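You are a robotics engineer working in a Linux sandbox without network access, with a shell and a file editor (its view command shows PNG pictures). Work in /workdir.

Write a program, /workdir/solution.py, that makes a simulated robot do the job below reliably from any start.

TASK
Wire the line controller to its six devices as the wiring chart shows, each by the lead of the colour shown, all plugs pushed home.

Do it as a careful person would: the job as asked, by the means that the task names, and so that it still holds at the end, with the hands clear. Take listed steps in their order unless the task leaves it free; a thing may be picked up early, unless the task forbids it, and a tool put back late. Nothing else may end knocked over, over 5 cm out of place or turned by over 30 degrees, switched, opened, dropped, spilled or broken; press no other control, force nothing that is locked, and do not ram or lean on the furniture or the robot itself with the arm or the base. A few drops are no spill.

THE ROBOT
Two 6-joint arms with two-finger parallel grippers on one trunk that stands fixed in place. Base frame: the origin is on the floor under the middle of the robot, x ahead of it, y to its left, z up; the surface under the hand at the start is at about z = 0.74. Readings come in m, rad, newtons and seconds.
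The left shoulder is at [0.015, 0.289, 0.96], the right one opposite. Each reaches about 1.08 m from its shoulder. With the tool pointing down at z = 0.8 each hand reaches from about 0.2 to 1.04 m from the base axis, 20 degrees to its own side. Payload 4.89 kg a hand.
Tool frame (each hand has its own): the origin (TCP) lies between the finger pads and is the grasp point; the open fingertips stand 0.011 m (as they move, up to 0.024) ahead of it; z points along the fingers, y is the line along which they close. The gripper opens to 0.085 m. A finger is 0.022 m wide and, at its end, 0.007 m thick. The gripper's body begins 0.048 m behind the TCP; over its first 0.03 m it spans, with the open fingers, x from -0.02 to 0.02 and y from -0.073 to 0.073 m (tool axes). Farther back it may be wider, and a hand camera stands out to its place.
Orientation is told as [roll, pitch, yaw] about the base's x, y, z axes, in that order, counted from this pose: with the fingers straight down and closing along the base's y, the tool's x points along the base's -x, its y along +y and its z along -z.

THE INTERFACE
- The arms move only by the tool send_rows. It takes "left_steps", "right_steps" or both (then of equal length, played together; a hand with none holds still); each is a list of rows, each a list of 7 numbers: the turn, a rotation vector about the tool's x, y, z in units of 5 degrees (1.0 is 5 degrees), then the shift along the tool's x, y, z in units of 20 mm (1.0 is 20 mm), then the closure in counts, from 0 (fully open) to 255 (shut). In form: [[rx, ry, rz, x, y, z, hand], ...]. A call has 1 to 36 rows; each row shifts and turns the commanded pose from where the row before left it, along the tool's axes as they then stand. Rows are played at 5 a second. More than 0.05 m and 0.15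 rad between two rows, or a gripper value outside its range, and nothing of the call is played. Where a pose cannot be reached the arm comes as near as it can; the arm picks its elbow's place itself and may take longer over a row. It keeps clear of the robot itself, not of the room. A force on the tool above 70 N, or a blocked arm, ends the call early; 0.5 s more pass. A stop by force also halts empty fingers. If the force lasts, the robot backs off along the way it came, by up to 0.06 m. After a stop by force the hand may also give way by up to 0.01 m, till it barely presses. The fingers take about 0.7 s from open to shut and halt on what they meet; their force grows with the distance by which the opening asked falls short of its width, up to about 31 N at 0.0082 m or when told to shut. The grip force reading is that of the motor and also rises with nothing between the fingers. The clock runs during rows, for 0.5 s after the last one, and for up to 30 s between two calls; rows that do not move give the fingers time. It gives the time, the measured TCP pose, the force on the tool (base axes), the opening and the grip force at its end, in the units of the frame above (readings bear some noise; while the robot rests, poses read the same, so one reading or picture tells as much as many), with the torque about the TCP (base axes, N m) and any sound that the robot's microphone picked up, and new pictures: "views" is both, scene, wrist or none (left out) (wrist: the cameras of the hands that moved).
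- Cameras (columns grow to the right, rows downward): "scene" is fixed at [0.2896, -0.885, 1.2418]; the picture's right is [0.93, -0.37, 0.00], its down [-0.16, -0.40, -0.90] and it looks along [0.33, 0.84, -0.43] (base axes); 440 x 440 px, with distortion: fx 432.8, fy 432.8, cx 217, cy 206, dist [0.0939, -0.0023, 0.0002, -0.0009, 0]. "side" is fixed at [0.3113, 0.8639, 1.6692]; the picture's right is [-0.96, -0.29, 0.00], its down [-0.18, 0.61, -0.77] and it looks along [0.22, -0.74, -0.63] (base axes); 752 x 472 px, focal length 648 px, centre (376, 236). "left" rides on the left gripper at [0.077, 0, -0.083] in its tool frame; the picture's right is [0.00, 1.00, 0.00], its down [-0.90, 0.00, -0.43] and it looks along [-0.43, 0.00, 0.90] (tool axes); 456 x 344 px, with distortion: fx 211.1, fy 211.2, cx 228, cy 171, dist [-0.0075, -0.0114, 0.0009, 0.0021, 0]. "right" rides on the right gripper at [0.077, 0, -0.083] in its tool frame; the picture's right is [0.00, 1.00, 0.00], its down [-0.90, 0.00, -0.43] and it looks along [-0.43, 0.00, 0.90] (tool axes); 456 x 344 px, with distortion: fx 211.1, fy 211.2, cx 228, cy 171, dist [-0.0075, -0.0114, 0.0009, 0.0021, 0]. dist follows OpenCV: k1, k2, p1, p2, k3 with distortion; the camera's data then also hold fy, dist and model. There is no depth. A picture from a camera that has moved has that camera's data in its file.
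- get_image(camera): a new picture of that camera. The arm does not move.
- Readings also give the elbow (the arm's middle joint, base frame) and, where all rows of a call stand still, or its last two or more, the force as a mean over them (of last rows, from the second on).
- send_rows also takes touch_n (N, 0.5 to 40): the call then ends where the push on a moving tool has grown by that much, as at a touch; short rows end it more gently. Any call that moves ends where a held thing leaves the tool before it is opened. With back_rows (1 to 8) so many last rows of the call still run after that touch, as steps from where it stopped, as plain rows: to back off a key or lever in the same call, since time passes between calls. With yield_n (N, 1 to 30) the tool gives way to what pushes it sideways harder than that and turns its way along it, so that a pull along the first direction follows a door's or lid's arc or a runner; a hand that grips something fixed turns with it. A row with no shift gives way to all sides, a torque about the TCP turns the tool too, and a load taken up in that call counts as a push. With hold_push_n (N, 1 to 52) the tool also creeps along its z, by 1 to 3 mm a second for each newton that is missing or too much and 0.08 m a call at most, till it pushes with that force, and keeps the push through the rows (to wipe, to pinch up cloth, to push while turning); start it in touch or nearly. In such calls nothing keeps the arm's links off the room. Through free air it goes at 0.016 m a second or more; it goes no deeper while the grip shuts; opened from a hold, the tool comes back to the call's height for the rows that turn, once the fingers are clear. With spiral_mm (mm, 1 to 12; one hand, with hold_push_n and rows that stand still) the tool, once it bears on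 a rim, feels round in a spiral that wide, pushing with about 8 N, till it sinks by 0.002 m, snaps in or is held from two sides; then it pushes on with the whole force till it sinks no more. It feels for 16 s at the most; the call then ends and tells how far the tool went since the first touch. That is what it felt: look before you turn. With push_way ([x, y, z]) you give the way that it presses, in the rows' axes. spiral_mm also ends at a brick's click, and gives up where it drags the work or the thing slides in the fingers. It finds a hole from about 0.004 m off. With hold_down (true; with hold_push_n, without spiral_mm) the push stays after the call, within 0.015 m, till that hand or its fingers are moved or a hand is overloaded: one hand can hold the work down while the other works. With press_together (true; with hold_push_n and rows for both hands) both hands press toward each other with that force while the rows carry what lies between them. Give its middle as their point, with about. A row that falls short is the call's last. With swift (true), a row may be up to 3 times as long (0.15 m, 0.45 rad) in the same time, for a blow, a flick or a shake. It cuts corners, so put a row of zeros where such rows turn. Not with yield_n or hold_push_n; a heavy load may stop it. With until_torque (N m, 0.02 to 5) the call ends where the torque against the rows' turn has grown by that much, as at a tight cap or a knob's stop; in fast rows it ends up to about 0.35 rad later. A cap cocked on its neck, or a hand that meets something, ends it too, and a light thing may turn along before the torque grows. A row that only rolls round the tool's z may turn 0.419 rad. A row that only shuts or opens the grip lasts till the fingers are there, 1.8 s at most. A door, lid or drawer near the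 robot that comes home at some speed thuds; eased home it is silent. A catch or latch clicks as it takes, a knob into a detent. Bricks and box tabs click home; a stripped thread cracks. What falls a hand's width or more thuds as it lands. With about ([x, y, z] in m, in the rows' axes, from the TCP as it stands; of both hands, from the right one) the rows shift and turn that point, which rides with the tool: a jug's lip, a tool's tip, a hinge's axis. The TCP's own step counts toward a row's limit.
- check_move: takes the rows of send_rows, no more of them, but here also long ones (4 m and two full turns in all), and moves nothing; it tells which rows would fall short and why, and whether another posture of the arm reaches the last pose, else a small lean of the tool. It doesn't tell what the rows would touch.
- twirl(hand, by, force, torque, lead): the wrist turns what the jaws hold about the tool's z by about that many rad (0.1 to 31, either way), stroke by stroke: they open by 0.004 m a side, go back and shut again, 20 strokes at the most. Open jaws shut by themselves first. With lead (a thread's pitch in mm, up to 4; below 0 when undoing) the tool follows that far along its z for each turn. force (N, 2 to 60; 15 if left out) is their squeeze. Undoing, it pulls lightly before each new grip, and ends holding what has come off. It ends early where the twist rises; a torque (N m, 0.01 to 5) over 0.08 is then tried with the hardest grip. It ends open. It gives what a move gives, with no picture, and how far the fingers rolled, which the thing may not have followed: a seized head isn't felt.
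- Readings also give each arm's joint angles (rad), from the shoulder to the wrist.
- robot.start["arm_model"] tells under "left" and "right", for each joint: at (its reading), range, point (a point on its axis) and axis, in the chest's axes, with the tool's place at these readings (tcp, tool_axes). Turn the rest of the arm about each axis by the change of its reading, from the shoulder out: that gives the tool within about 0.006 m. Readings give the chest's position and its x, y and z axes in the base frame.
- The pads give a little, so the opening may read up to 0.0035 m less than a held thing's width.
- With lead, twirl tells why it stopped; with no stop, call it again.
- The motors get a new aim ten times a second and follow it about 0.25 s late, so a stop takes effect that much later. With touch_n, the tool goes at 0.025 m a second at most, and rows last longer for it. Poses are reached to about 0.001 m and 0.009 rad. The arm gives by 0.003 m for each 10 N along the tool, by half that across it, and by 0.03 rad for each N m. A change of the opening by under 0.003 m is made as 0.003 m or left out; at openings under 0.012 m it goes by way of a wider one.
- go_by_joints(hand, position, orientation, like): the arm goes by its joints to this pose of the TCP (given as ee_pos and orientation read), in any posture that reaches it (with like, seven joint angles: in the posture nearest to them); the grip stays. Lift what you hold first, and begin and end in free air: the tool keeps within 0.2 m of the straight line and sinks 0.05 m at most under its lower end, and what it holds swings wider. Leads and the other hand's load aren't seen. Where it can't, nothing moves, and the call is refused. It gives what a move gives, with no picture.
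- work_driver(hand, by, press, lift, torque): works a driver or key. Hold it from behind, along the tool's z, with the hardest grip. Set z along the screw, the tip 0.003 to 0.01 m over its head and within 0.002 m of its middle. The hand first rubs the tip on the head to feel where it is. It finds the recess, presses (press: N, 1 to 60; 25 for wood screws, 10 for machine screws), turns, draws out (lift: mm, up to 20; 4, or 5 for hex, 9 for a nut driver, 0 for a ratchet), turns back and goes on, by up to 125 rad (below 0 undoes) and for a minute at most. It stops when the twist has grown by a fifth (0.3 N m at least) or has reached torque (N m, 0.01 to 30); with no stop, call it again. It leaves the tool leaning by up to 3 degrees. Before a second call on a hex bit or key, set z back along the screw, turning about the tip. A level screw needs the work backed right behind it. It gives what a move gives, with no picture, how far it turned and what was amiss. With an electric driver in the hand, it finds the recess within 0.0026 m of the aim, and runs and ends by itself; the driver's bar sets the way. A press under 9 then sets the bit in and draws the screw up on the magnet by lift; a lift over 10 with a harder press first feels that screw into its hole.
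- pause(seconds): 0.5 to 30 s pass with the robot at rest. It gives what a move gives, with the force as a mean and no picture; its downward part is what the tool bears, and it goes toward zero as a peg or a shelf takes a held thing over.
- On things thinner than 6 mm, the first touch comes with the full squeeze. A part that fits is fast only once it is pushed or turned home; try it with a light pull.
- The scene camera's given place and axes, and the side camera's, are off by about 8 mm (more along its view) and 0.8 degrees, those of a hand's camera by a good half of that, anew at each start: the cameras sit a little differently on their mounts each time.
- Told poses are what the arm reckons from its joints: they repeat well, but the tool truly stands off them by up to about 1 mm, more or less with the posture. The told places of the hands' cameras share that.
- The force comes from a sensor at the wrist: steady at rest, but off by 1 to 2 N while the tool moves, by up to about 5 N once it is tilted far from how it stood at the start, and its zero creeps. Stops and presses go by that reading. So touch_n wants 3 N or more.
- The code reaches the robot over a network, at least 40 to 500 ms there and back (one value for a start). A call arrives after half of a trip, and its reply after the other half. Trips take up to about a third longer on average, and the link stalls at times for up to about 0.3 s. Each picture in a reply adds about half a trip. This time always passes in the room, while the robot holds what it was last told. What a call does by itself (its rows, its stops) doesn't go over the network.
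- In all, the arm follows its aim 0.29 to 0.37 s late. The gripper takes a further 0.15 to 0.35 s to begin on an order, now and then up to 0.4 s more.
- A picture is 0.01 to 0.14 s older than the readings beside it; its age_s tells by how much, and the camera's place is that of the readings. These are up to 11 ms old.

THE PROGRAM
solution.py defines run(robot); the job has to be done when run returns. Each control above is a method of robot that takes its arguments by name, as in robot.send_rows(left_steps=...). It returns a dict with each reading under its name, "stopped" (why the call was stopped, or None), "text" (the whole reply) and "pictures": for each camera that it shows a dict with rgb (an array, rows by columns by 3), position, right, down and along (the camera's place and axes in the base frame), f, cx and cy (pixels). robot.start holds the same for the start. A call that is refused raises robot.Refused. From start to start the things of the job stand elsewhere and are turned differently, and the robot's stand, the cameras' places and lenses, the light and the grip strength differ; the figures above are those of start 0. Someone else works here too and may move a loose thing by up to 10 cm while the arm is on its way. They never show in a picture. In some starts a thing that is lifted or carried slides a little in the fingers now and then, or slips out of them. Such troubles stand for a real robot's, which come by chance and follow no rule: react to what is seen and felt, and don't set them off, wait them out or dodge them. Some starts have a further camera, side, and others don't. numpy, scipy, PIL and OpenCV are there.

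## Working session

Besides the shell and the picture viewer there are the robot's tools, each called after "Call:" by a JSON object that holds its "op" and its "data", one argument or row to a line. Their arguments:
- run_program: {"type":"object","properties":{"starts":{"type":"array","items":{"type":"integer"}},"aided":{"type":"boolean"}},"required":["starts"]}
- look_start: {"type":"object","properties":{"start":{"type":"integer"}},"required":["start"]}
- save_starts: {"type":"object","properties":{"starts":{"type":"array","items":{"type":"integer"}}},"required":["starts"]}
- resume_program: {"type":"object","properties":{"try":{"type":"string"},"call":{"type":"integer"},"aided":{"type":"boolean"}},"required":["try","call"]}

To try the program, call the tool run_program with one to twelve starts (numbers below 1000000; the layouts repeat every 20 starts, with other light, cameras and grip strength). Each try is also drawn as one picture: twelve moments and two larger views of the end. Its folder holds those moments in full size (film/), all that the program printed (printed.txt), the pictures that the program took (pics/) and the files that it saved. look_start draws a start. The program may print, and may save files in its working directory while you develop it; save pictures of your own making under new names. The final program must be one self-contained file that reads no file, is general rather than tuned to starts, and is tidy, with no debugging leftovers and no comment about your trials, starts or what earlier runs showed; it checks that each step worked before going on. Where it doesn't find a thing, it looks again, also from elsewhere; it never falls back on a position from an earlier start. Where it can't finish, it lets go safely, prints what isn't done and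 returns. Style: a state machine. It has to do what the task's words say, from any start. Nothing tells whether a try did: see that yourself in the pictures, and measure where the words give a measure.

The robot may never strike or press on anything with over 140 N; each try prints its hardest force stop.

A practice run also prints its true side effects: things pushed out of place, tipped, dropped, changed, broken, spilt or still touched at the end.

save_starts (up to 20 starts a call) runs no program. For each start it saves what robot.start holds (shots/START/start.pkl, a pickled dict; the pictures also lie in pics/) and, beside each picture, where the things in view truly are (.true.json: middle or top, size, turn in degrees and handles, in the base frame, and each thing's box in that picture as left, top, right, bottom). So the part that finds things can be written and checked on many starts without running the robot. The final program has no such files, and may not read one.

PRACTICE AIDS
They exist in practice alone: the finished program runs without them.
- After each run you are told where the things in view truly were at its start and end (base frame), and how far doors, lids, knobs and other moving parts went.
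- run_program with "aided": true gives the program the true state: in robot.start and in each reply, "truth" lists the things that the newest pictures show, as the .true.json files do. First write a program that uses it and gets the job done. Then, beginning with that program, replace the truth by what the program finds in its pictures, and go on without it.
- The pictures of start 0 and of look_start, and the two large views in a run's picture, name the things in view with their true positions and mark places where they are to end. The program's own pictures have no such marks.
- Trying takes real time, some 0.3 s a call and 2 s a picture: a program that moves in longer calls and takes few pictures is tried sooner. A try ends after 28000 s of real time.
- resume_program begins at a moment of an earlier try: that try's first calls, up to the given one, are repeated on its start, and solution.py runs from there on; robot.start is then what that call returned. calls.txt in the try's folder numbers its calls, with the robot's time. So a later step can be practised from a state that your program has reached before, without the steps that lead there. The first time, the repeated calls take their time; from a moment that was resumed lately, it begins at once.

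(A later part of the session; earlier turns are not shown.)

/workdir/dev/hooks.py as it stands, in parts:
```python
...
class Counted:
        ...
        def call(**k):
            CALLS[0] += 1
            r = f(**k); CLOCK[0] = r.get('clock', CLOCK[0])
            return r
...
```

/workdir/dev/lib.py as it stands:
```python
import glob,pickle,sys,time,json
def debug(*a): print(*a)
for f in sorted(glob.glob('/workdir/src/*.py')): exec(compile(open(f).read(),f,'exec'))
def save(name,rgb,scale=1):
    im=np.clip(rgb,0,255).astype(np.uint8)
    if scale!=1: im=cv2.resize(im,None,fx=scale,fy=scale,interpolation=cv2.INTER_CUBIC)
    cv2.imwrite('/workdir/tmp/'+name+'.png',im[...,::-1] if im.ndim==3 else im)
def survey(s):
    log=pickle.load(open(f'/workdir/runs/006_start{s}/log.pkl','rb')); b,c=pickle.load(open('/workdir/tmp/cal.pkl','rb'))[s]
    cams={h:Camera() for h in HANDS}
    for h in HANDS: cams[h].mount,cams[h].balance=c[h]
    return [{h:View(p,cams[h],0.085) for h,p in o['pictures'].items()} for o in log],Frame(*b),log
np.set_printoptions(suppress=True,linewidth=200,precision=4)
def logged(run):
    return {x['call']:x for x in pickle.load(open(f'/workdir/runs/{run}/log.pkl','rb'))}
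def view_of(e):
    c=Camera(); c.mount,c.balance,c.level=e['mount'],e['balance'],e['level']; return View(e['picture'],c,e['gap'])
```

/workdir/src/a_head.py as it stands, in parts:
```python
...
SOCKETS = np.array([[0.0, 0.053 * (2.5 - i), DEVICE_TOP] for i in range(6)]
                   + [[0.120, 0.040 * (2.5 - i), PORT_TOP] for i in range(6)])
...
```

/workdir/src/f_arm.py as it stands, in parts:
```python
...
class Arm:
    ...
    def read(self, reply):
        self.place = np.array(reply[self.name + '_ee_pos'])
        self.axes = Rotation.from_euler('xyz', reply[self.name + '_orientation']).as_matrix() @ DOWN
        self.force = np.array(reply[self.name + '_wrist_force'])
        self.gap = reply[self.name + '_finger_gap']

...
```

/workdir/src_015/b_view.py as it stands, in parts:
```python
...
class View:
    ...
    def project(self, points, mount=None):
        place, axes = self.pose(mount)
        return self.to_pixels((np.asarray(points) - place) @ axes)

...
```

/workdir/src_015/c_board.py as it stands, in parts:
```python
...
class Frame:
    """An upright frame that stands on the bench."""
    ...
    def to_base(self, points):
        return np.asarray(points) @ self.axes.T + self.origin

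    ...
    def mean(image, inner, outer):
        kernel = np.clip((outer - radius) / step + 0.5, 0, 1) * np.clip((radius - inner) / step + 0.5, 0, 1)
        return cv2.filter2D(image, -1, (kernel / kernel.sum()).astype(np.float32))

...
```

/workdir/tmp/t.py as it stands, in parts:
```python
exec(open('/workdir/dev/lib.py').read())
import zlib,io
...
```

```bash
cd /workdir && cp -r src src_016 && python dev/brief.py 016_start102 016_start104 016_start105 016_start106 016_start107 016_start109 016_start110 016_start111
```

```text
--- 016_start102
 find_board measure_board study_chart plan_work scan park ['white', 'blue']
230s #133 white: take-r 0.98 p5 t-0.3 note flat -0.2 [-5.1  2.4 36.2] S >device sl-2.2 (6:2.9,5N) (16:10.7,12N*)
291s #165 white:
294s #167 white: take-l 0.97 p12 t0.3 U lay_out @[0.3389 0.0483 0.7463] -180 0.48
516s #292 yellow: take-r 0.85 p6 t-0.5 note flat -0.1 [-6.1 -1.9 34.2] S >device sl-1.0 (6:3.1,5N) (16:10.6,11N*)
571s #324 yellow: take-r 0.78 p3 t-0.7 note flat 1.2 [-4.6 -7.2 33.6] S >port sl-1.2 (6:3.5,6N) (16:11.0,15N*)
671s #382 purple: take-r 0.95 p14 t-0.4 note flat 1.0 [ 1.8 -5.6 34.6] S >port sl0.0 (6:3.2,7N) (16:10.7,15N*)
721s #411 orange: take-r 0.72 p-3 t-0.5 S >device sl0.2 (6:3.2,5N) (16:10.4,15N*)
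774s #440 orange: take-r 0.41 p26 give_way
784s #448 orange: take-r 0.91 p23 t-0.6 U lay_out @[0.3392 -0.1107 0.7463] -180 0.48
815s #467 orange: take-r 0.84 p1 t-0.4 note flat 0.1 [-4.2 -6.4 32.1] S >port sl-0.8 (6:3.3,5N) (16:8.3,22N) (18:8.7,25N) back_off #494 sl-0.2 (6:3.5,4N) (16:8.5,19N) (18:9.1,22N) back_off #507 sl-0.4 (6:3.3,6N) (16:7.5,23N) (18:8.0,26N) back_off #520 sl0.0 (6:3.6,4N) (16:8.1,18N) (18:8.4,22N) back_off #533 lay_out @[0.3535 -0.0286 0.7463] 160 0.55
942s #542 orange: take-r 0.96 p17 t-0.6 U lay_out @[0.3392 -0.1107 0.7463] -180 0.48
972s #561 orange: take-r 0.75 p21 t-0.4 note flat 1.3 [ 3.1 -6.3 31.8] S >port sl0.0 (6:3.6,6N) (16:8.5,20N) (18:9.0,22N) back_off #588 sl-0.4 (6:3.2,5N) (16:7.9,20N) (18:8.4,23N) back_off #601 sl0.0 (6:3.5,5N) (16:7.9,20N) (18:8.5,24N) back_off #614 sl0.4 (6:3.1,5N) (16:8.2,19N) (18:8.9,23N) back_off #627 lay_out @[0.3429 -0.1524 0.7463] -170 0.52
1100s #636 orange: take-r 0.77 p20 t-0.4 note flat 1.2 [ 2.9 -5.9 34.6] S >port sl-0.6 (6:3.7,5N) (16:8.1,18N) (18:9.1,21N) back_off #663 sl-0.2 (6:3.4,6N) (16:8.1,21N) (18:8.4,24N) back_off #676 sl0.0 (6:3.8,3N) (16:8.0,20N) (18:8.8,22N) back_off #689 sl-0.6 (6:3.6,5N) (16:7.7,19N) (18:8.0,22N) back_off #702 lay_out @[0.3428 -0.069 0.7463] 170 0.51
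1228s #711 orange: take-r 0.78 p25 t-0.5 note flat 1.7 [ 1.9 -6.2 36. ] S >port sl-1.2 (6:3.8,7N) (16:8.4,20N) (18:9.3,24N) back_off #738 sl0.2 (6:3.4,4N) (16:8.4,18N) (18:8.8,21N) back_off #751 sl-0.6 (6:3.7,6N) (16:8.5,19N) (18:9.6,22N*) inspect note unseen {} finish
--- 016_start104
 find_board measure_board study_chart plan_work scan park ['blue']
213s #107 red:
217s #109 red: scan take-l 1.0 p0 t0.3 U lay_out @[0.3922 -0.0985 0.7464] -170 0.51
425s #217 blue: take-l 0.99 p5 t-0.2 note flat 0.5 [-2.5  0.3 32.4] S >device sl0.4 (6:3.2,5N) (16:10.9,11N*)
599s #305 yellow: take-r 0.81 p0 t0.1 S >port sl-0.8 (6:3.0,4N) (16:10.5,11N*)
694s #353 purple: take-r 0.98 p7 t-0.3 note flat 0.4 [-1.6 -2.  30.7] S >device sl-1.0 (6:3.3,6N) (16:10.3,14N*)
906s #462 orange: take-r 0.98 p24 t0.3 U lay_out @[0.4032 -0.0278 0.7464] 160 0.55
941s #481 orange: take-r 0.93 p24 t0.2 note flat 0.9 [-1.3 -5.1 30.6] S >port sl-1.2 (6:3.7,6N) (16:11.1,12N*) inspect note unseen {} finish
--- 016_start105
 find_board measure_board study_chart plan_work scan park ['white', 'purple']
184s #106 red: take-r 1.0 p-2 t-0.5 S >port sl-0.4 (6:1.3,7N) try (6:2.7,4N) (16:6.2,18N) (18:6.7,21N) back_off #134 sl-0.2 (6:1.0,6N) try (6:2.7,4N) (16:6.3,17N) (18:10.4,14N*)
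397s #227 blue: take-r 0.99 p4 t-0.6 note flat 0.0 [-3.2 -2.8 26.1] S >device sl-2.2 (6:2.9,5N) (16:10.3,11N*)
592s #340 purple: take-l 0.98 p8 t0.0 note flat 0.1 [-1.5 -2.2 27.8] S >device sl0.0 (6:3.0,4N) (16:10.5,10N*)
650s #372 purple:
738s #422 orange: take-r 0.95 p23 t-0.4 U lay_out @[0.5204 -0.0838 0.7466] 75 0.02
864s #485 orange: take-r 0.99 p3 t-0.3 note flat -0.2 [-3.9  0.2 24. ] S >device sl-1.2 (6:1.0,8N) try (6:1.1,9N) try (6:2.8,5N) (16:5.5,20N) (18:7.1,22N) back_off #520 sl-2.4 (6:2.1,6N) (16:6.0,19N) (18:7.3,22N) back_off #533 sl-1.0 lay_out @[0.5004 -0.0438 0.7466] 105 0.02
979s #546 orange: take-r 0.99 p-3 t-0.2 S >device sl-1.6 (6:1.4,9N) try (6:1.2,9N) try (6:3.0,5N) (16:6.8,20N) (18:8.4,20N) back_off #579 sl-3.6 lay_out @[0.4204 -0.0636 0.7466] 90 0.01
1122s #622 orange: take-r 0.99 p-2 t-0.2 S >port sl-1.4 (6:3.2,5N) (16:10.2,12N*) inspect note unseen {} finish
--- 016_start106
 find_board measure_board study_chart plan_work scan park ['white']
150s #85 red: take-r 0.98 p4 t-0.3 note flat -0.3 [-1.5  0.6 29.7] S >port sl0.0 (6:3.2,6N) (16:10.2,12N*)
201s #114 white: take-r 0.99 p4 t-0.6 note flat 0.0 [-3.3  1.5 34.1] S >device sl-1.4 (6:3.2,5N) (16:11.1,10N*)
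307s #172 blue: take-l 1.0 p-3 t3.3 U lay_out @[0.3989 0.0162 0.7466] 90 0.01
646s #356 purple: take-r 0.96 p12 t-0.4 note flat -0.4 [-1.7  0.1 31.9] S >port sl-1.0 (6:3.0,5N) (16:10.7,12N*)
736s #406 orange: take-r 0.97 p5 t-0.5 note flat -0.3 [-0.6  0.1 27.8] S >device sl-1.6 (6:3.4,5N) (16:11.0,12N*)
796s #438 orange:
800s #440 orange: take-l 0.97 p24 t0.3 U lay_out @[0.3389 -0.0102 0.7466] 180 0.48
837s #460 orange: take-r 0.98 p14 t-0.5 note flat -0.2 [-1.4  0.5 27.9] S >port sl-1.6 (6:3.4,6N) (16:10.8,12N*) inspect note unseen {} finish
--- 016_start107
 find_board measure_board study_chart plan_work scan park ['white', 'orange']
183s #106 red: take-r 0.98 p1 t-0.5 note flat 1.5 [-3.9 -1.6 32.8] S >port sl-0.8 (6:1.7,8N) (16:10.4,11N*)
234s #135 white:
238s #137 white: scan take-r 0.77 p5 t11.7 give_way
262s #154 white: take_cord t-0.4 U lay_out @[0.4603 -0.0149 0.7467] 75 0.01
298s #172 white: scan take-r 0.98 p-5 t-0.4 S >device sl0.2 (6:3.0,4N) (16:10.8,9N*)
356s #208 white: take-r 0.95 p22 t-0.4 note flat 1.2 [-1.6 -7.  25. ] S >port sl-2.4 (6:1.7,7N) (16:10.6,11N*)
708s #405 orange: take-r 0.98 p-1 t-0.5 S >device sl0.0 (6:3.1,5N) (16:7.6,18N) (18:8.6,20N) back_off #433 sl0.0 (6:3.3,6N) (16:10.5,12N*)
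781s #447 orange:
785s #449 orange: take-l 0.97 p-2 t4.7 U lay_out @[0.4403 -0.0614 0.7467] -180 0.48
823s #469 orange: take-r 0.79 p1 t-0.5 note flat 1.3 [-3.4 -0.6 31.1] S >port sl0.8 (6:3.0,5N) (16:10.9,12N*) inspect note unseen {} finish
--- 016_start109
 find_board measure_board study_chart plan_work scan park ['blue']
148s #84 red: take-r 0.98 p7 t-0.6 note flat -0.1 [-3.9 -3.9 25.8] S >port sl-2.4 (6:2.7,5N) (16:10.4,11N*)
201s #113 white: take-r 0.99 p-3 t-0.3 S >device sl-2.2 (6:3.0,5N) (16:7.4,15N) (18:11.3,13N*)
442s #245 yellow: take-r 0.98 p1 t-0.6 note flat 0.0 [-3.1  0.6 26.4] S >device sl-2.8 (6:3.0,5N) (16:11.1,11N*)
604s #332 purple: take-r 0.97 p2 t-0.6 note flat -0.2 [-4.6 -0.2 29.7] S >port sl-1.4 (6:2.9,5N) (16:10.5,10N*)
753s #412 orange: take-r 0.99 p-1 t-0.6 S >port sl-2.4 (6:2.6,4N) (16:7.5,17N) (18:11.0,15N*) inspect note unseen {} finish
--- 016_start110
 find_board measure_board study_chart plan_work scan park ['blue']
191s #111 white: take-r 0.99 p-2 t-0.4 S >device sl-1.0 (6:3.5,5N) (16:5.9,20N) (18:10.2,16N*)
544s #309 purple:
676s #386 orange: take-r 0.96 p22 t-0.5 note flat 1.4 [ 2.3 -4.5 28.9] S >port sl-2.4 (6:3.0,5N) (16:10.3,14N*) inspect note unseen {} finish
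--- 016_start111
 find_board measure_board study_chart plan_work scan park ['white', 'blue']
256s #133 white: take-r 0.98 p5 t-0.7 note flat 0.1 [-2.1 -1.7 29.3] S >device sl0.2 (6:3.0,6N) (16:10.6,10N*)
317s #164 white: take-r 0.99 p4 t-0.2 note flat -0.3 [-2.2 -4.4 23.6] S >port sl0.6 (6:3.3,5N) (16:11.0,12N*)
370s #192 blue: take-l 0.98 p11 t0.2 note flat -0.1 [ 1.5  0.7 36. ] S >device sl0.4 (6:3.5,4N) (16:7.0,14N) (18:11.2,12N*)
437s #225 blue: take-r 0.99 p5 t-0.5 note flat 0.0 [-1.5 -3.3 28.6] S >port sl-0.8 (6:3.7,6N) (16:10.6,14N*)
549s #283 yellow:
647s #333 purple: take-r 0.97 p17 t-0.4 note flat 0.1 [ 0.1 -3.1 23.2] S >device sl-1.0 (6:3.6,4N) (16:11.1,12N*)
801s #411 orange: take-r 0.99 p-1 t0.0 S >device sl1.0 (6:3.3,4N) (16:7.5,17N) (18:11.5,14N*)
898s #460 orange: take-r 0.99 p2 t-0.4 note flat 0.0 [ 0.5 -1.3 26. ] S >port sl0.8 (6:3.2,7N) (16:10.2,14N*) inspect note unseen {} finish
```

```bash
cd /workdir && grep -n "view\|peek" runs/016_start102/log.txt | awk '{print $2,$3,$4}' | tr '\n' ';' | cut -c1-10 ; python - <<'E'
import re
t=open('/workdir/runs/016_start102/log.txt').read()
print([ (m[1],m[2]) for m in re.finditer(r'\] (view|peek \w+) (\d+)\n',t) if 465<int(m[2])<540 or int(m[2])>725])
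E
python dev/t_tilt.py 016_start105 | tail -40
```

```text
view 2 ;vi
[('peek laid', '467'), ('view', '469'), ('view', '471'), ('view', '473'), ('view', '481'), ('peek lifted', '483'), ('view', '485'), ('view', '489'), ('view', '494'), ('peek failed', '495'), ('view', '498'), ('view', '502'), ('view', '507'), ('peek failed', '508'), ('view', '511'), ('view', '515'), ('view', '520'), ('peek failed', '521'), ('view', '524'), ('view', '528'), ('view', '533'), ('peek failed', '534'), ('peek lifted', '727'), ('view', '729'), ('view', '733'), ('view', '738'), ('peek failed', '739'), ('view', '742'), ('view', '746'), ('view', '751'), ('peek failed', '752'), ('view', '755'), ('view', '759'), ('peek left', '766'), ('view', '768'), ('view', '770')]
05 #119 red r n=4 BAD p=-2 lying 0.746 90 | t90 ax-0.2 x-0.0 y0.4 | t1 ax0.2 x1.0 y0.6
05 #241 blu r n=2 ok  p=4 lying 0.747 87 | t90 ax-3.0 x0.0 y-0.8 | t3 ax-0.4 x-0.5 y1.0
05 #271 blu r n=2 ok  p=-3 lying 0.746 90 | t90 ax0.3 x0.2 y-0.3 | t1 ax0.4 x0.7 y0.7
05 #355 pur l n=2 ok  p=8 lying 0.748 84 | t90 ax-1.2 x-1.1 y-0.6 | t1 ax-1.0 x-0.7 y-0.3
05 #499 ora r n=5 BAD p=3
05 #558 ora r n=5 BAD p=-3
```

```bash
cd /workdir && python dev/pic.py 4 1 016_start102:483,485,489,494,498,502,507,511,729,733,738,768
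```

```text
(no output)
```

View /workdir/tmp/m.png

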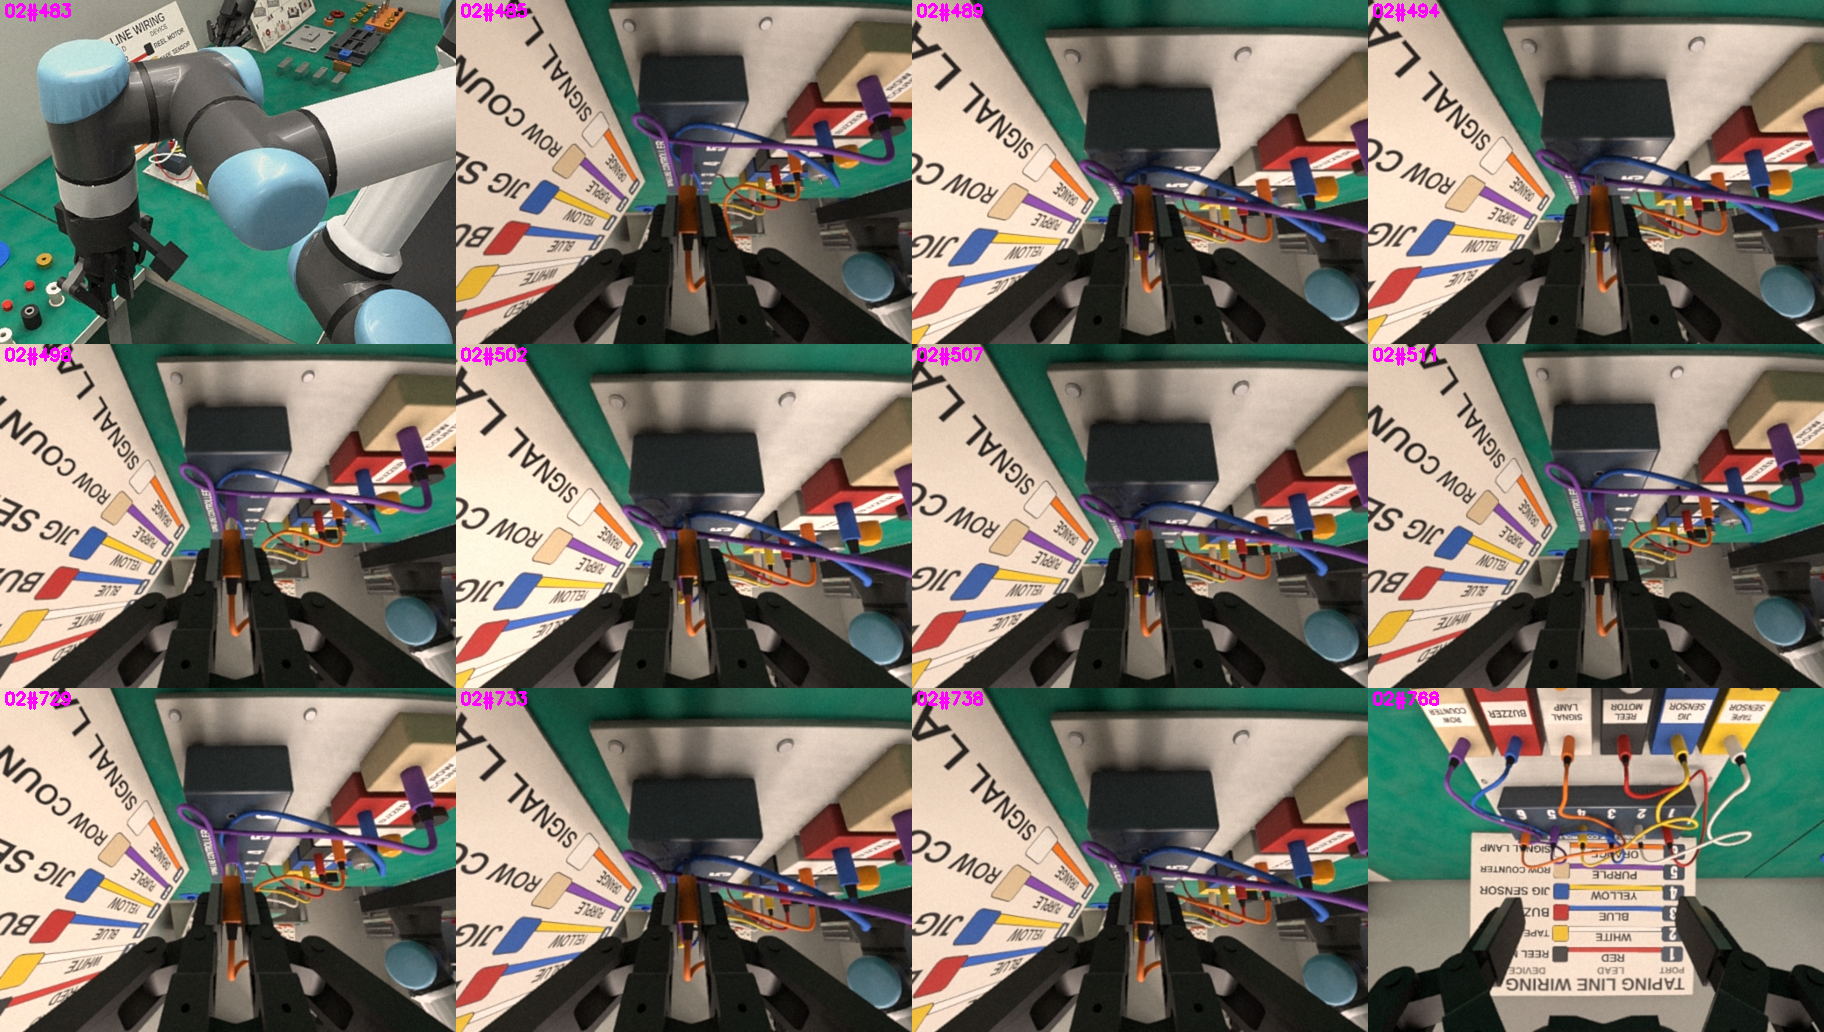

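```bash
cd /workdir && cat > dev/zoom.py <<'E'
"zoom.py RUN socket call,call.. [half px] -> tmp/m.png, crops round a socket"
exec(open('/workdir/dev/lib.py').read())
log=logged(sys.argv[1]); k=int(sys.argv[2]); h=int(sys.argv[4]) if len(sys.argv)>4 else 55; ims=[]
for c in map(int,sys.argv[3].split(',')):
    e=log[c]; v=view_of(e); p=v.project(Frame(*e['board']).to_base(SOCKETS[k])); x,y=p.round().astype(int)
    im=np.pad((255*(np.clip(v.rgb,0,255)/255)**.7).astype(np.uint8),((h,h),(h,h),(0,0)))[y:y+2*h,x:x+2*h]
    im=cv2.resize(im,(400,400),interpolation=cv2.INTER_CUBIC); cv2.circle(im,tuple(((p-[x,y]+h+.5)*200/h).astype(int)),2,(0,255,0),-1)
    cv2.putText(im,str(c),(4,16),0,.55,(255,0,255),2); ims.append(im)
while len(ims)%4: ims.append(ims[0]*0)
save('m',np.vstack([np.hstack(ims[i:i+4]) for i in range(0,len(ims),4)]))
E
python dev/zoom.py 016_start102 11 485,489,494,498,502,507,511,515,520,524,528,533
```

```text
(no output)
```

View /workdir/tmp/m.png

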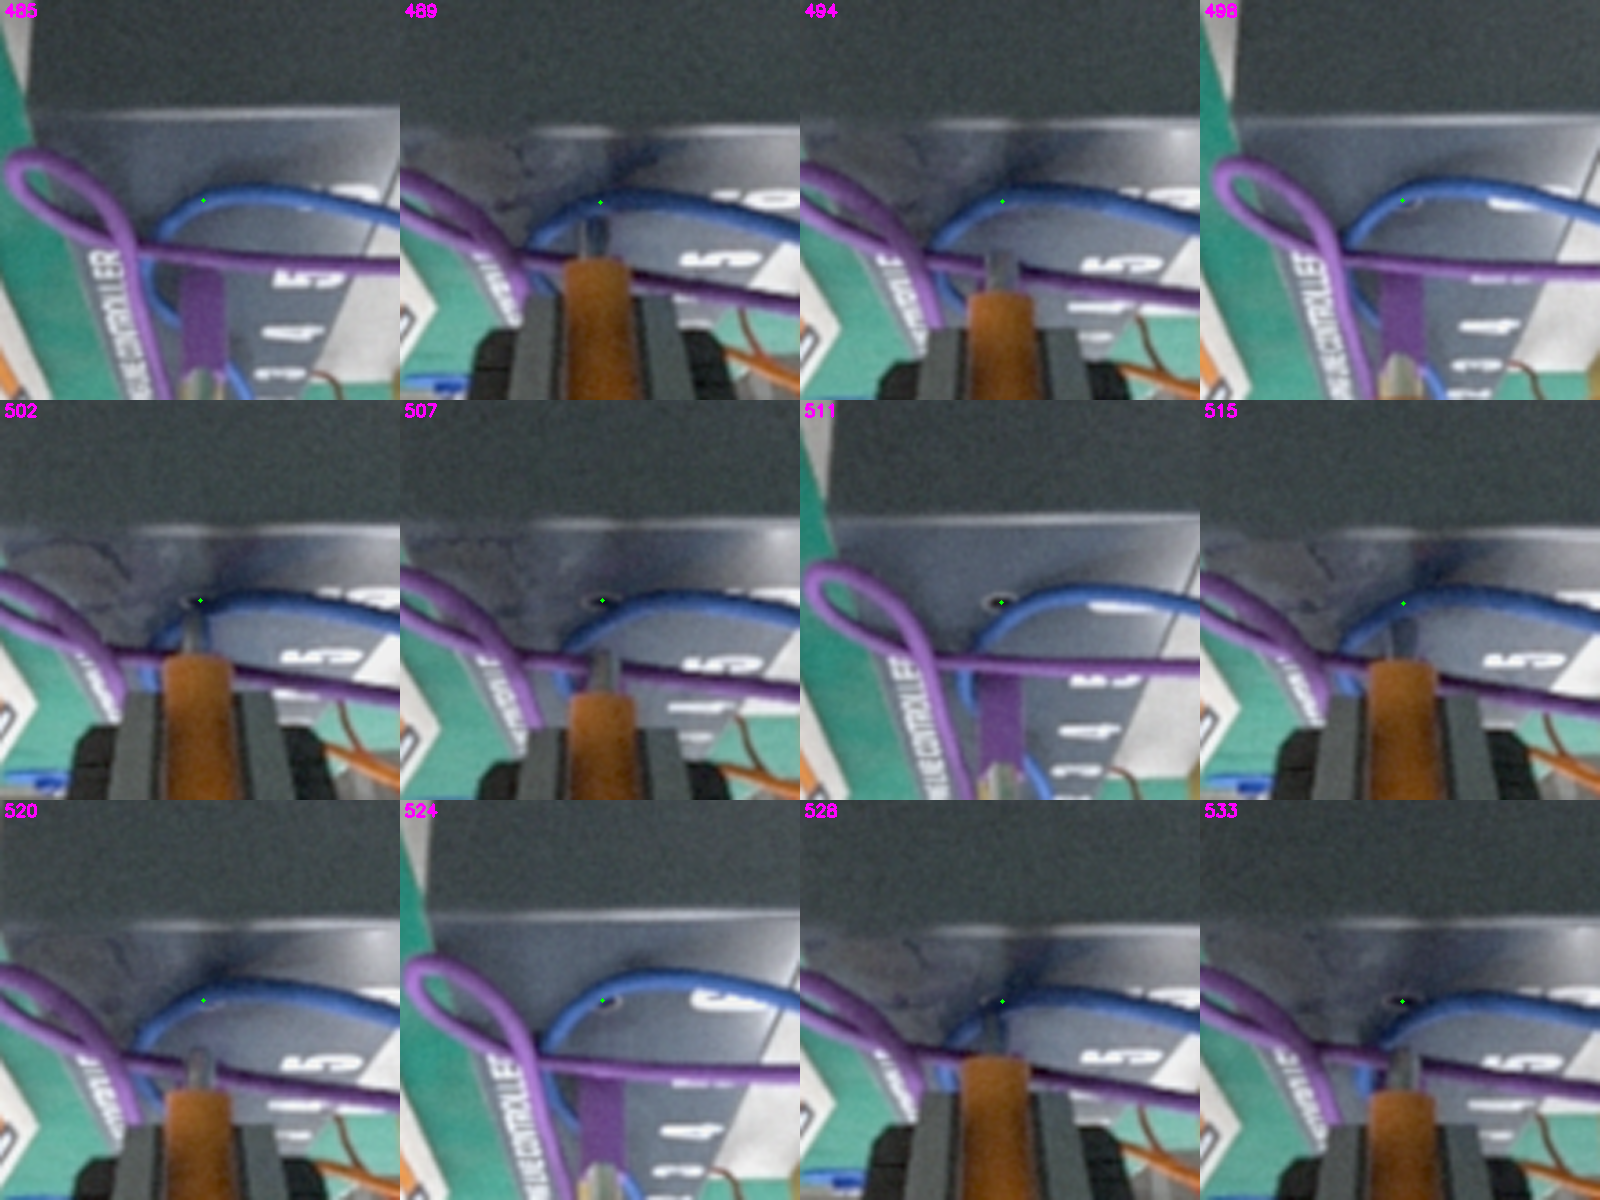

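```bash
cd /workdir && cat dev/t_tilt.py && python - <<'E'
exec(open('/workdir/dev/lib.py').read())
log=logged('016_start105'); e=log[sorted(log)[-1]]; print(e['truth'][:3])
E
grep -h "calibration" runs/016_start10[57]/log.txt; awk '/#119 /,/#140 /' runs/016_start105/log.txt | cut -c1-170
```

```text
exec(open('/workdir/dev/lib.py').read())
import re
def cases(run):
    log=pickle.load(open(f'/workdir/runs/{run}/log.pkl','rb')); txt=open(f'/workdir/runs/{run}/log.txt').read()
    out=[]
    for i,e in enumerate(log):
        if e['held'] and abs(e['held'][2][2])>.5 and not log[i-1]['held'] and i+2<len(log) and log[i+2]['held']:
            seg=txt[txt.index(f"view {log[i+2]['call']}\n"):]; seg=seg[:re.search('== (leave_plug|back_off|lay_out|recover)',seg).start()]; p=re.findall(r'second look.* p (-?\d+)',txt[:txt.index(f"view {e['call']}\n")])[-1]; e['p']=p
            n=seg.count('press'); ok='True' in seg
            out.append((log[i-2],log[i-1],e,log[i+1],log[i+2],n,ok))
    return out
def truth(e,colour,near):
    c=[t for t in e['truth'] or [] if t['name']==colour+' plug' and np.linalg.norm(np.array(t['centre'])-near)<.02]
    return c[0] if c else None
if __name__=='__main__':
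  for run in [a for a in sys.argv[1:] if a[0]!='-']:
    for look,look2,g,h,h2,n,ok in cases(run):
        col=g['held'][0]; s=f"{run[-2:]} #{g['call']} {col[:3]} {g['arm'][0]} n={n} {'ok ' if ok else 'BAD'} p={g['p']}"
        near=g['place']+g['axes']@g['held'][1]
        t=truth(look2,col,near-.03*UP); s+=f" lying {t['centre'][2]} {t['tilt']}" if t else ''
        for e in (g,h2):
            near=e['place']+e['axes']@e['held'][1]; t=truth(e,col,near)
            if t:
                way=e['axes']@e['held'][2]; side=e['axes'][:,1]; d=np.array(t['centre'])-near
                s+=f" | t{t['tilt']} ax{d@way*1000:.1f} x{d@np.cross(way,side)*1000:.1f} y{d@side*1000:.1f}"
        if '-a' in sys.argv or not ok or abs(int(g['p']))>2 or re.search(r'lying \S+ (?!90|89|91)',s): print(s)
[{'name': 'red lead', 'centre': [0.764, 0.017, 0.8], 'corners': [[0.679, -0.058, 0.81], [0.68, -0.058, 0.82], [0.827, 0.06, 0.812], [0.822, 0.066, 0.795]], 'top_z': 0.848}, {'name': 'red plug', 'centre': [0.679, -0.058, 0.788], 'size': [0.012, 0.012, 0.048], 'yaw': -124.0, 'tilt': 1, 'foot_top_z': [0.764, 0.812]}, {'name': 'red plug', 'centre': [0.799, 0.015, 0.803], 'size': [0.012, 0.012, 0.048], 'yaw': -21.0, 'tilt': 1, 'foot_top_z': [0.779, 0.826]}]
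[19] calibration 50 [9, 11, 7, 11, 12] [0.15 0.29 0.47] [679.2 -84.6 740.1  -0.3  -1.8   0.1   9.2   3.2  -3.4   0.1]
[42] calibration 52 [9, 12, 7, 12, 12] [0.18 0.31 0.41] [680.4 -84.1 740.6  -1.9   3.7   3.4  -3.6  -1.8  -6.9   5.3]
[20] calibration 51 [9, 12, 7, 11, 12] [0.18 0.37 0.5 ] [679.4 -34.3 739.    1.7   1.6  -3.1   3.5   5.8   4.6  -8. ]
[42] calibration 50 [9, 12, 6, 11, 12] [0.17 0.29 0.45] [680.3 -34.8 740.7   0.1  -2.4   4.8   4.8   2.2  -0.9   1. ]
```

```bash
cd /workdir && awk '/view 119/,/#146 /' runs/016_start105/log.txt | cut -c1-150; cat > dev/t_miss.py <<'E'
"first-push lateral offsets and board-estimate error per run"
exec(open('/workdir/dev/lib.py').read())
import re
COL={2:'red',0:'white',4:'blue',1:'yellow',5:'purple',3:'orange',6:'red',7:'white',8:'blue',9:'yellow',10:'purple',11:'orange'}
for run in sys.argv[1:]:
    log=logged(run); e=log[sorted(log)[-1]]; B=Frame(*e['board']); tr=[t for t in e['truth'] if 'plug' in t['name']]
    d=[np.array(t['centre'])[:2]-min(B.to_base(SOCKETS)[:,:2],key=lambda p:np.linalg.norm(p-t['centre'][:2])) for t in tr]
    txt=open(f'/workdir/runs/{run}/log.txt').read()
    s=[(int(m[1]),[float(x) for x in m[2].split()],[float(x) for x in m[3].split()]) for m in re.finditer(r'press (\d+) 0.01\d+ tip \[(.*?)\] F \[(.*?)\] True',txt)]
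    port=np.array([t[:2]+f[:2] for k,t,f in s if k>5]); dev=np.array([t[:2]+f[:2] for k,t,f in s if k<6])
    print(run[-3:],B.origin[:2].round(2),'err',(np.mean(d,0)*1000).round(1),'port',port.mean(0).round(1),port.std(0).round(1),'dev',dev.mean(0).round(1),dev.std(0).round(1))
E
python dev/t_miss.py $(ls runs | grep '^01[56]')
```

```text
[205] view 119
[205] == carry_to_port red right call 119
   #120 210.7 r [ 0.8007 -0.0012  0.9569] y90 t-45 e[0.2 0.1 1. ] F[-1.7  0.5 -1.5] g0.012  
[211] peek lifted 121
[211] == line_up red right call 121
   #122 212.3 r [ 0.8003 -0.0173  0.8698] y90 t-45 e[-0.2 -0.3 -0.5] F[-1.5  0.7 -1.9] g0.012  
[212] view 123
[212] slide -0.0022 79.0 18.0
[212] protrusion 14.6
   #124 213.6 r [ 0.8004 -0.0173  0.8417] y90 t-45 e[-0.1 -0.3 -0.2] F[-1.  -0.2 -1.7] g0.012  
   #125 215.1 r [ 0.8003 -0.0172  0.8303] y90 t-45 e[-0.2 -0.2  0.4] F[-1.3  0.2 -1.7] g0.012  
   #126 220.4 r [ 0.8005 -0.0036  0.8301] y90 t-45 e[-0.   0.4 -0.2] F[-1.2  0.6 -1.9] g0.012  
[220] hover error [ 0.4 -0.  -0.2]
[220] view 127
[220] == push_in red right call 127
[220] try [0. 0. 0.]
   #128 222.9 r [ 0.8007 -0.0042  0.827 ] y90 t-45 e[ 0.2 -0.2  4.2] F[-3.7 -0.4  5.4] g0.012  
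[223] press 6 0.0055 tip [-0.2 -0.2 -1.3] F [-1.   2.5  7.3] False
   #129 224.0 r [ 0.8009 -0.0036  0.8306] y90 t-45 e[0.4 0.4 0.3] F[-1.8  0.8 -1.9] g0.012  
[224] try [-2.8  0.   0. ]
   #130 226.5 r [ 0.8001 -0.007   0.8256] y90 t-45 e[-0.4 -0.2  2.8] F[-2.2  0.6  1.8] g0.012  
[226] press 6 0.0055 tip [-3.   0.4 -2.7] F [-0.   1.   3.7] False
   #131 228.6 r [ 0.8002 -0.0073  0.8221] y90 t-45 e[-0.3 -0.5 10.3] F[-5.7 -0.8 16.1] g0.012  
[229] press 6 0.0165 tip [-3.3  0.3 -6.2] F [-1.4  4.5 18. ] False
   #132 230.1 r [ 0.8003 -0.0073  0.8216] y90 t-45 e[-0.2 -0.5 11.8] F[-6.2 -0.6 18.9] g0.012  
[230] press 6 0.0185 tip [-3.3  0.2 -6.7] F [-1.2  5.  20.8] False
[230] == back_off red right call 132
   #133 232.2 r [ 0.8001 -0.0068  0.8373] y90 t-45 e[-0.4 -0.   1. ] F[-1.5 -0.1 -2. ] g0.012  
[232] view 134
[232] peek failed 135
   #136 234.8 r [ 0.8    -0.0039  0.9182] y90 t-45 e[-0.5  0.1 -0.1] F[-1.4  0.3 -2. ] g0.012  
[235] == line_up red right call 136
   #137 236.3 r [ 0.8016 -0.0232  0.87  ] y90 t-45 e[ 1.1 -0.2  0.1] F[-1.3  0.1 -2. ] g0.012  
[236] view 138
[236] slide -0.002 67.0 13.0
[236] protrusion 14.4
   #139 237.6 r [ 0.8005 -0.0234  0.8417] y90 t-45 e[ 0.  -0.4  0. ] F[-1.7  0.2 -2.2] g0.012  
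   #140 239.3 r [ 0.8002 -0.0223  0.8298] y90 t-45 e[-0.3  0.7  0.1] F[-1.5  0.1 -1.4] g0.012  
   #141 246.4 r [ 0.8002 -0.0045  0.8289] y90 t-45 e[-0.3 -0.5 -1.2] F[-1.4  0.3 -1.6] g0.012  
[246] hover error [-0.5  0.3 -1.2]
[246] view 142
[246] == push_in red right call 142
[246] try [0. 0. 0.]
   #143 248.8 r [ 0.8009 -0.0041  0.8271] y90 t-45 e[ 0.4 -0.1  4.5] F[-2.9 -0.1  4. ] g0.012  
[249] press 6 0.0055 tip [-0.1 -0.4 -1. ] F [-0.4  1.5  5.6] False
   #144 249.9 r [ 0.8008 -0.0041  0.8309] y90 t-45 e[ 0.3 -0.1  0.8] F[-1.4  0.5 -1.9] g0.012  
[250] try [-2.8  0.   0. ]
   #145 252.4 r [ 0.8002 -0.0064  0.8254] y90 t-45 e[-0.3  0.4  2.8] F[-3.2  0.1  2.7] g0.012  
[252] press 6 0.0055 tip [-2.4  0.3 -2.7] F [-0.2  1.8  4.3] False
   #146 254.6 r [ 0.8002 -0.0068  0.8218] y90 t-45 e[-0.3 -0.  10.2] F[-6.4 -0.8 15.2] g0.012  
rt0 [ 0.68 -0.13] err [1.4 0.2] port [-0.2 -1.2  0.2 -0.9] [0.3 0.1 0.4 0.6] dev [ 0.1 -0.8  1.  -1.6] [0.3 0.2 0.6 0.6]
rt1 [0.68 0.02] err [ 0.1 -0.7] port [-0.2  0.2 -0.6  3.6] [0.1 0.1 0.8 1.6] dev [-0.3 -0.1 -1.4 -0.7] [0.3 0.1 1.5 1.1]
rt3 [ 0.68 -0.13] err [-0.7 -0.6] port [-0.3  0.4 -0.1  4. ] [0.3 0.2 0.9 1. ] dev [ 0.   0.  -0.8  0.8] [0.3 0.2 0.4 0.9]
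rt8 [0.63 0.02] err [-0.5 -0.5] port [-0.1 -0.1 -0.5  2. ] [0.3 0.2 0.3 0.6] dev [-0.1  0.3 -1.   0.2] [0.2 0.3 0.9 0.9]
102 [ 0.58 -0.08] err [-0.1 -1.2] port [-0.4  0.4 -0.2  3.9] [0.5 0.4 0.6 0.9] dev [-0.2 -0.  -2.  -0.1] [0.3 0.2 1.  1.2]
104 [ 0.63 -0.08] err [ 0.6 -0.4] port [-0.4  0.1 -1.6  3.2] [0.3 0.3 0.9 1.5] dev [-0.5 -0.5 -2.5 -0.8] [0.2 0.3 1.2 0.9]
105 [ 0.68 -0.08] err [-1.1 -0.1] port [-0.7  0.1 -0.6  3.3] [0.9 0.2 0.8 0.4] dev [-0.2 -0.4 -0.8 -0.3] [0.3 0.2 0.4 1. ]
106 [0.58 0.02] err [ 0.3 -0.2] port [-0.2 -0.3 -0.2  1.5] [0.3 0.2 0.4 0.6] dev [ 0.1 -0.4  0.2 -0.7] [0.3 0.3 0.9 1.2]
107 [ 0.68 -0.03] err [-1.2  0.1] port [ 0.   0.5 -0.1  5.4] [0.2 0.2 1.2 2.1] dev [-0.3  0.2 -1.6  0.9] [0.2 0.3 1.3 0.9]
109 [0.63 0.02] err [ 1.2 -0.2] port [-0.1 -1.  -0.8 -0.6] [0.3 0.2 0.5 1.2] dev [ 0.1 -0.6 -1.3 -0.9] [0.3 0.2 1.1 1.3]
110 [ 0.63 -0.03] err [ 0.3 -0.8] port [-0.  -0.  -0.8  2.6] [0.3 0.2 1.2 0.5] dev [ 0.1 -0.6 -1.  -1.5] [0.2 0.3 1.  1.8]
111 [ 0.68 -0.08] err [-0.4 -0.4] port [0.  0.4 0.7 3.7] [0.4 0.2 0.3 0.6] dev [-0.1 -0.  -1.5 -0.2] [0.2 0.3 1.2 0.8]
```

```bash
cd /workdir && awk '/call 485/,/#625 /' runs/016_start105/log.txt | grep -v "^   #" | grep -v "option\|protr\|hover\|try\|next_plug" | cut -c1-130 | tr '\n' ';' ; echo; awk '/call 485/,/#512 /' runs/016_start105/log.txt | grep "^   #" | cut -c1-110
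```

```text
[864] == find_plug orange right call 485;[870] view 487;[870] == take_plug orange right call 487;[872] view 489;[875] view 491;[875] second look [-0.3  0.1] 2.1 0.99 p 3 2;[879] touch at -0.3;[884] note flat -0.2 [-3.9  0.2 24. ];[885] held [-0.0018 -0.      0.0248] [ 0.7071 -0.      0.7071] 0.0115;[886] view 499;[886] == carry_to_device orange right call 499;[901] peek aloft 503;[906] peek trailed 505;[906] == line_up orange right call 505;[908] view 507;[908] slide -0.003 137.0 35.0;[916] view 511;[916] == push_in orange right call 511;[919] press 3 0.0055 tip [ 0.3 -0.5 -1. ] F [-0.6 -0.7  8.5] False;[922] press 3 0.0055 tip [-2.7  0.5 -1.1] F [-0.9 -0.5  9.1] False;[926] press 3 0.0055 tip [ 2.8 -0.5 -2.8] F [-0.3 -1.   4.9] False;[928] press 3 0.0165 tip [ 3.8 -0.7 -5.5] F [ 1.3 -0.4 20.3] False;[930] press 3 0.0185 tip [ 4.3 -0.8 -7.1] F [ 1.1 -0.1 21.7] False;[930] == back_off orange right call 518;[932] view 520;[932] peek failed 521;[934] == line_up orange right call 522;[936] view 524;[936] slide -0.0042 145.0 39.0;[946] view 528;[946] == push_in orange right call 528;[948] press 3 0.0055 tip [ 1.5  0.  -2.1] F [2.6 0.  5.7] False;[950] press 3 0.0165 tip [ 1.3 -0.7 -6. ] F [ 0.5 -0.4 19. ] False;[952] press 3 0.0185 tip [ 1.4 -0.6 -7.3] F [ 0.4 -2.  21.9] False;[952] == back_off orange right call 531;[954] view 533;[954] peek failed 534;[957] == line_up orange right call 535;[958] view 537;[958] slide -0.0028 116.0 28.0;[958] == lay_out orange right call 537;[958] lay at [ 0.5004 -0.0438  0.7466] 105 0.02;[967] peek aloft 540;[979] peek laid 546;[979] == find_plug orange right call 546;[981] view 548;[981] == take_plug orange right call 548;[984] view 550;[986] view 552;[986] second look [0.3 0.8] 0.4 0.99 p -3 2;[990] touch at -0.2;[993] held [-0.0018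  0.      0.0249] [ 0.7071 -0.      0.7071] 0.012;[994] view 558;[994] == carry_to_device orange right call 558;[1010] peek aloft 562;[1015] peek trailed 564;[1015] == line_up orange right call 564;[1017] view 566;[1017] slide -0.0034 146.0 43.0;[1025] view 570;[1025] == push_in orange right call 570;[1028] press 3 0.0055 tip [-0.3 -0.1 -1.4] F [-0.7 -0.2  9.1] False;[1031] press 3 0.0055 tip [-2.3  0.2 -1.2] F [-0.9 -0.1  9.3] False;[1035] press 3 0.0055 tip [ 3.  -0.5 -3. ] F [-0.3 -0.7  4.8] False;[1037] press 3 0.0165 tip [ 3.7 -0.6 -6.8] F [ 2.2 -0.7 20.1] False;[1038] press 3 0.0185 tip [ 3.7 -0.8 -8.4] F [ 1.4 -0.5 20.5] False;[1038] == back_off orange right call 577;[1041] view 579;[1041] peek failed 580;[1043] == line_up orange right call 581;[1045] view 583;[1045] slide -0.0054 157.0 41.0;[1045] == lay_out orange right call 583;[1045] lay at [ 0.4204 -0.0636  0.7466] 90 0.01;[1054] peek aloft 586;[1066] peek laid 592;[1066] == find_plug orange right call 592;[1068] view 594;[1068] == take_plug orange right call 594;[1070] view 596;[1073] view 598;[1073] second look [-0.5  0.7] 1.3 0.99 p 1 2;[1077] touch at -0.2;[1080] held [-0.0023 -0.      0.0255] [ 0.7071 -0.      0.7071] 0.012;[1081] view 604;[1081] == carry_to_device orange right call 604;[1097] peek aloft 608;[1102] peek trailed 610;[1102] == line_up orange right call 610;[1104] view 612;[1104] slide -0.0032 117.0 28.0;[1112] view 616;[1112] == push_in orange right call 616;[1115] press 3 0.0055 tip [ 0.1 -0.4 -3.3] F [-0.5 -0.9  4.7] False;[1117] press 3 0.0165 tip [  0.3  -0.6 -10.5] F [-0.6 -1.  11.1] True;[1117] == leave_plug orange right call 618;[1122] peek left 622;[1122] == find_plug orange right call 622;[1126] view 624;[1126] == take_plug orange right call 624;
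   #486 870.2 r [ 0.4604 -0.1363  0.8901] y-90 t11 e[0.  0.4 0.2] F[ 0.  -0.6 -0.8] g0.0853  
   #488 872.5 r [ 0.5928 -0.1706  0.8735] y-105 t45 e[ 0.3 -0.2 -0.2] F[-2.  -0.5 -1.4] g0.0205  
   #490 874.8 r [ 0.4472 -0.1308  0.8237] y-105 t45 e[-0.7 -0.1  0. ] F[-1.7 -0.2 -1.3] g0.0205  
   #492 876.1 r [ 0.4548 -0.1037  0.7831] y-103 t45 e[-0.9 -0.2 -0.3] F[-1.4 -0.6 -1.3] g0.0205  
   #493 878.9 r [ 0.4564 -0.1038  0.7651] y-103 t45 e[ 0.7 -0.3  5.7] F[-2.1 -0.2 -0.3] g0.0205 stopped in row
   #494 879.8 r [ 0.4564 -0.1039  0.7681] y-103 t45 e[ 0.  -0.1  0.3] F[-1.6  0.2 -1.5] g0.0205  
   #495 881.7 r [ 0.4564 -0.1039  0.7681] y-103 t45 e[0. 0. 0.] F[-1.6  0.2 -1.1] g0.012  
   #496 883.9 r [ 0.4565 -0.1041  0.7649] y-103 t45 e[ 0.1 -0.3  8.8] F[-3.9  0.2 24. ] g0.0115  
   #497 885.1 r [ 0.4567 -0.1038  0.7652] y-103 t45 e[ 0.3  0.  -0.4] F[-1.2  0.1 -0.6] g0.0115  
   #498 886.5 r [ 0.4565 -0.1041  0.7953] y-103 t45 e[-0.2 -0.3  0.1] F[-1.8 -0.7 -1.6] g0.0115  
   #500 889.9 r [ 0.457  -0.1029  1.2802] y-103 t0 e[0.5 1.2 0.2] F[ 0.2 -0.4 -1. ] g0.0115  
   #501 897.9 r [ 0.4202 -0.0318  1.2415] y109 t-45 e[ 6.  -9.4  3.9] F[-1.1 -0.6 -2.2] g0.0115  
   #502 901.0 r [ 0.4153 -0.023   1.2376] y109 t-45 e[ 1.1 -0.6 -0. ] F[-1.1  0.3 -2.8] g0.0115  
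   #504 906.5 r [ 0.6496 -0.1095  0.896 ] y17 t-45 e[-0.9  0.9 -1. ] F[-1.3 -1.6  0.2] g0.0115  
   #506 908.0 r [ 0.6494 -0.1204  0.8561] y17 t-45 e[-0.5 -0.4 -0.2] F[-1.6 -1.7  0.7] g0.0115  
   #508 909.2 r [ 0.6503 -0.1202  0.8275] y17 t-45 e[ 0.4 -0.2  0.4] F[-1.4 -1.7  1. ] g0.0115  
   #509 910.9 r [ 0.6496 -0.1194  0.8148] y17 t-45 e[-0.3  0.6 -0.3] F[-1.9 -1.8  1. ] g0.0115  
   #510 916.2 r [ 0.6617 -0.116   0.8153] y17 t-45 e[-0.6  0.2 -0.2] F[-1.6 -1.4  0.2] g0.0115  
   #512 918.7 r [ 0.663  -0.1166  0.8126] y17 t-45 e[ 0.4 -0.4  4.5] F[-2.  -2.3  8.7] g0.0115  
```

```bash
cd /workdir && python dev/pic.py 4 1 016_start105:499c,507c,511c,520c,558c,566c,570c,579c,604c,612c,616c,505
```

```text
(no output)
```

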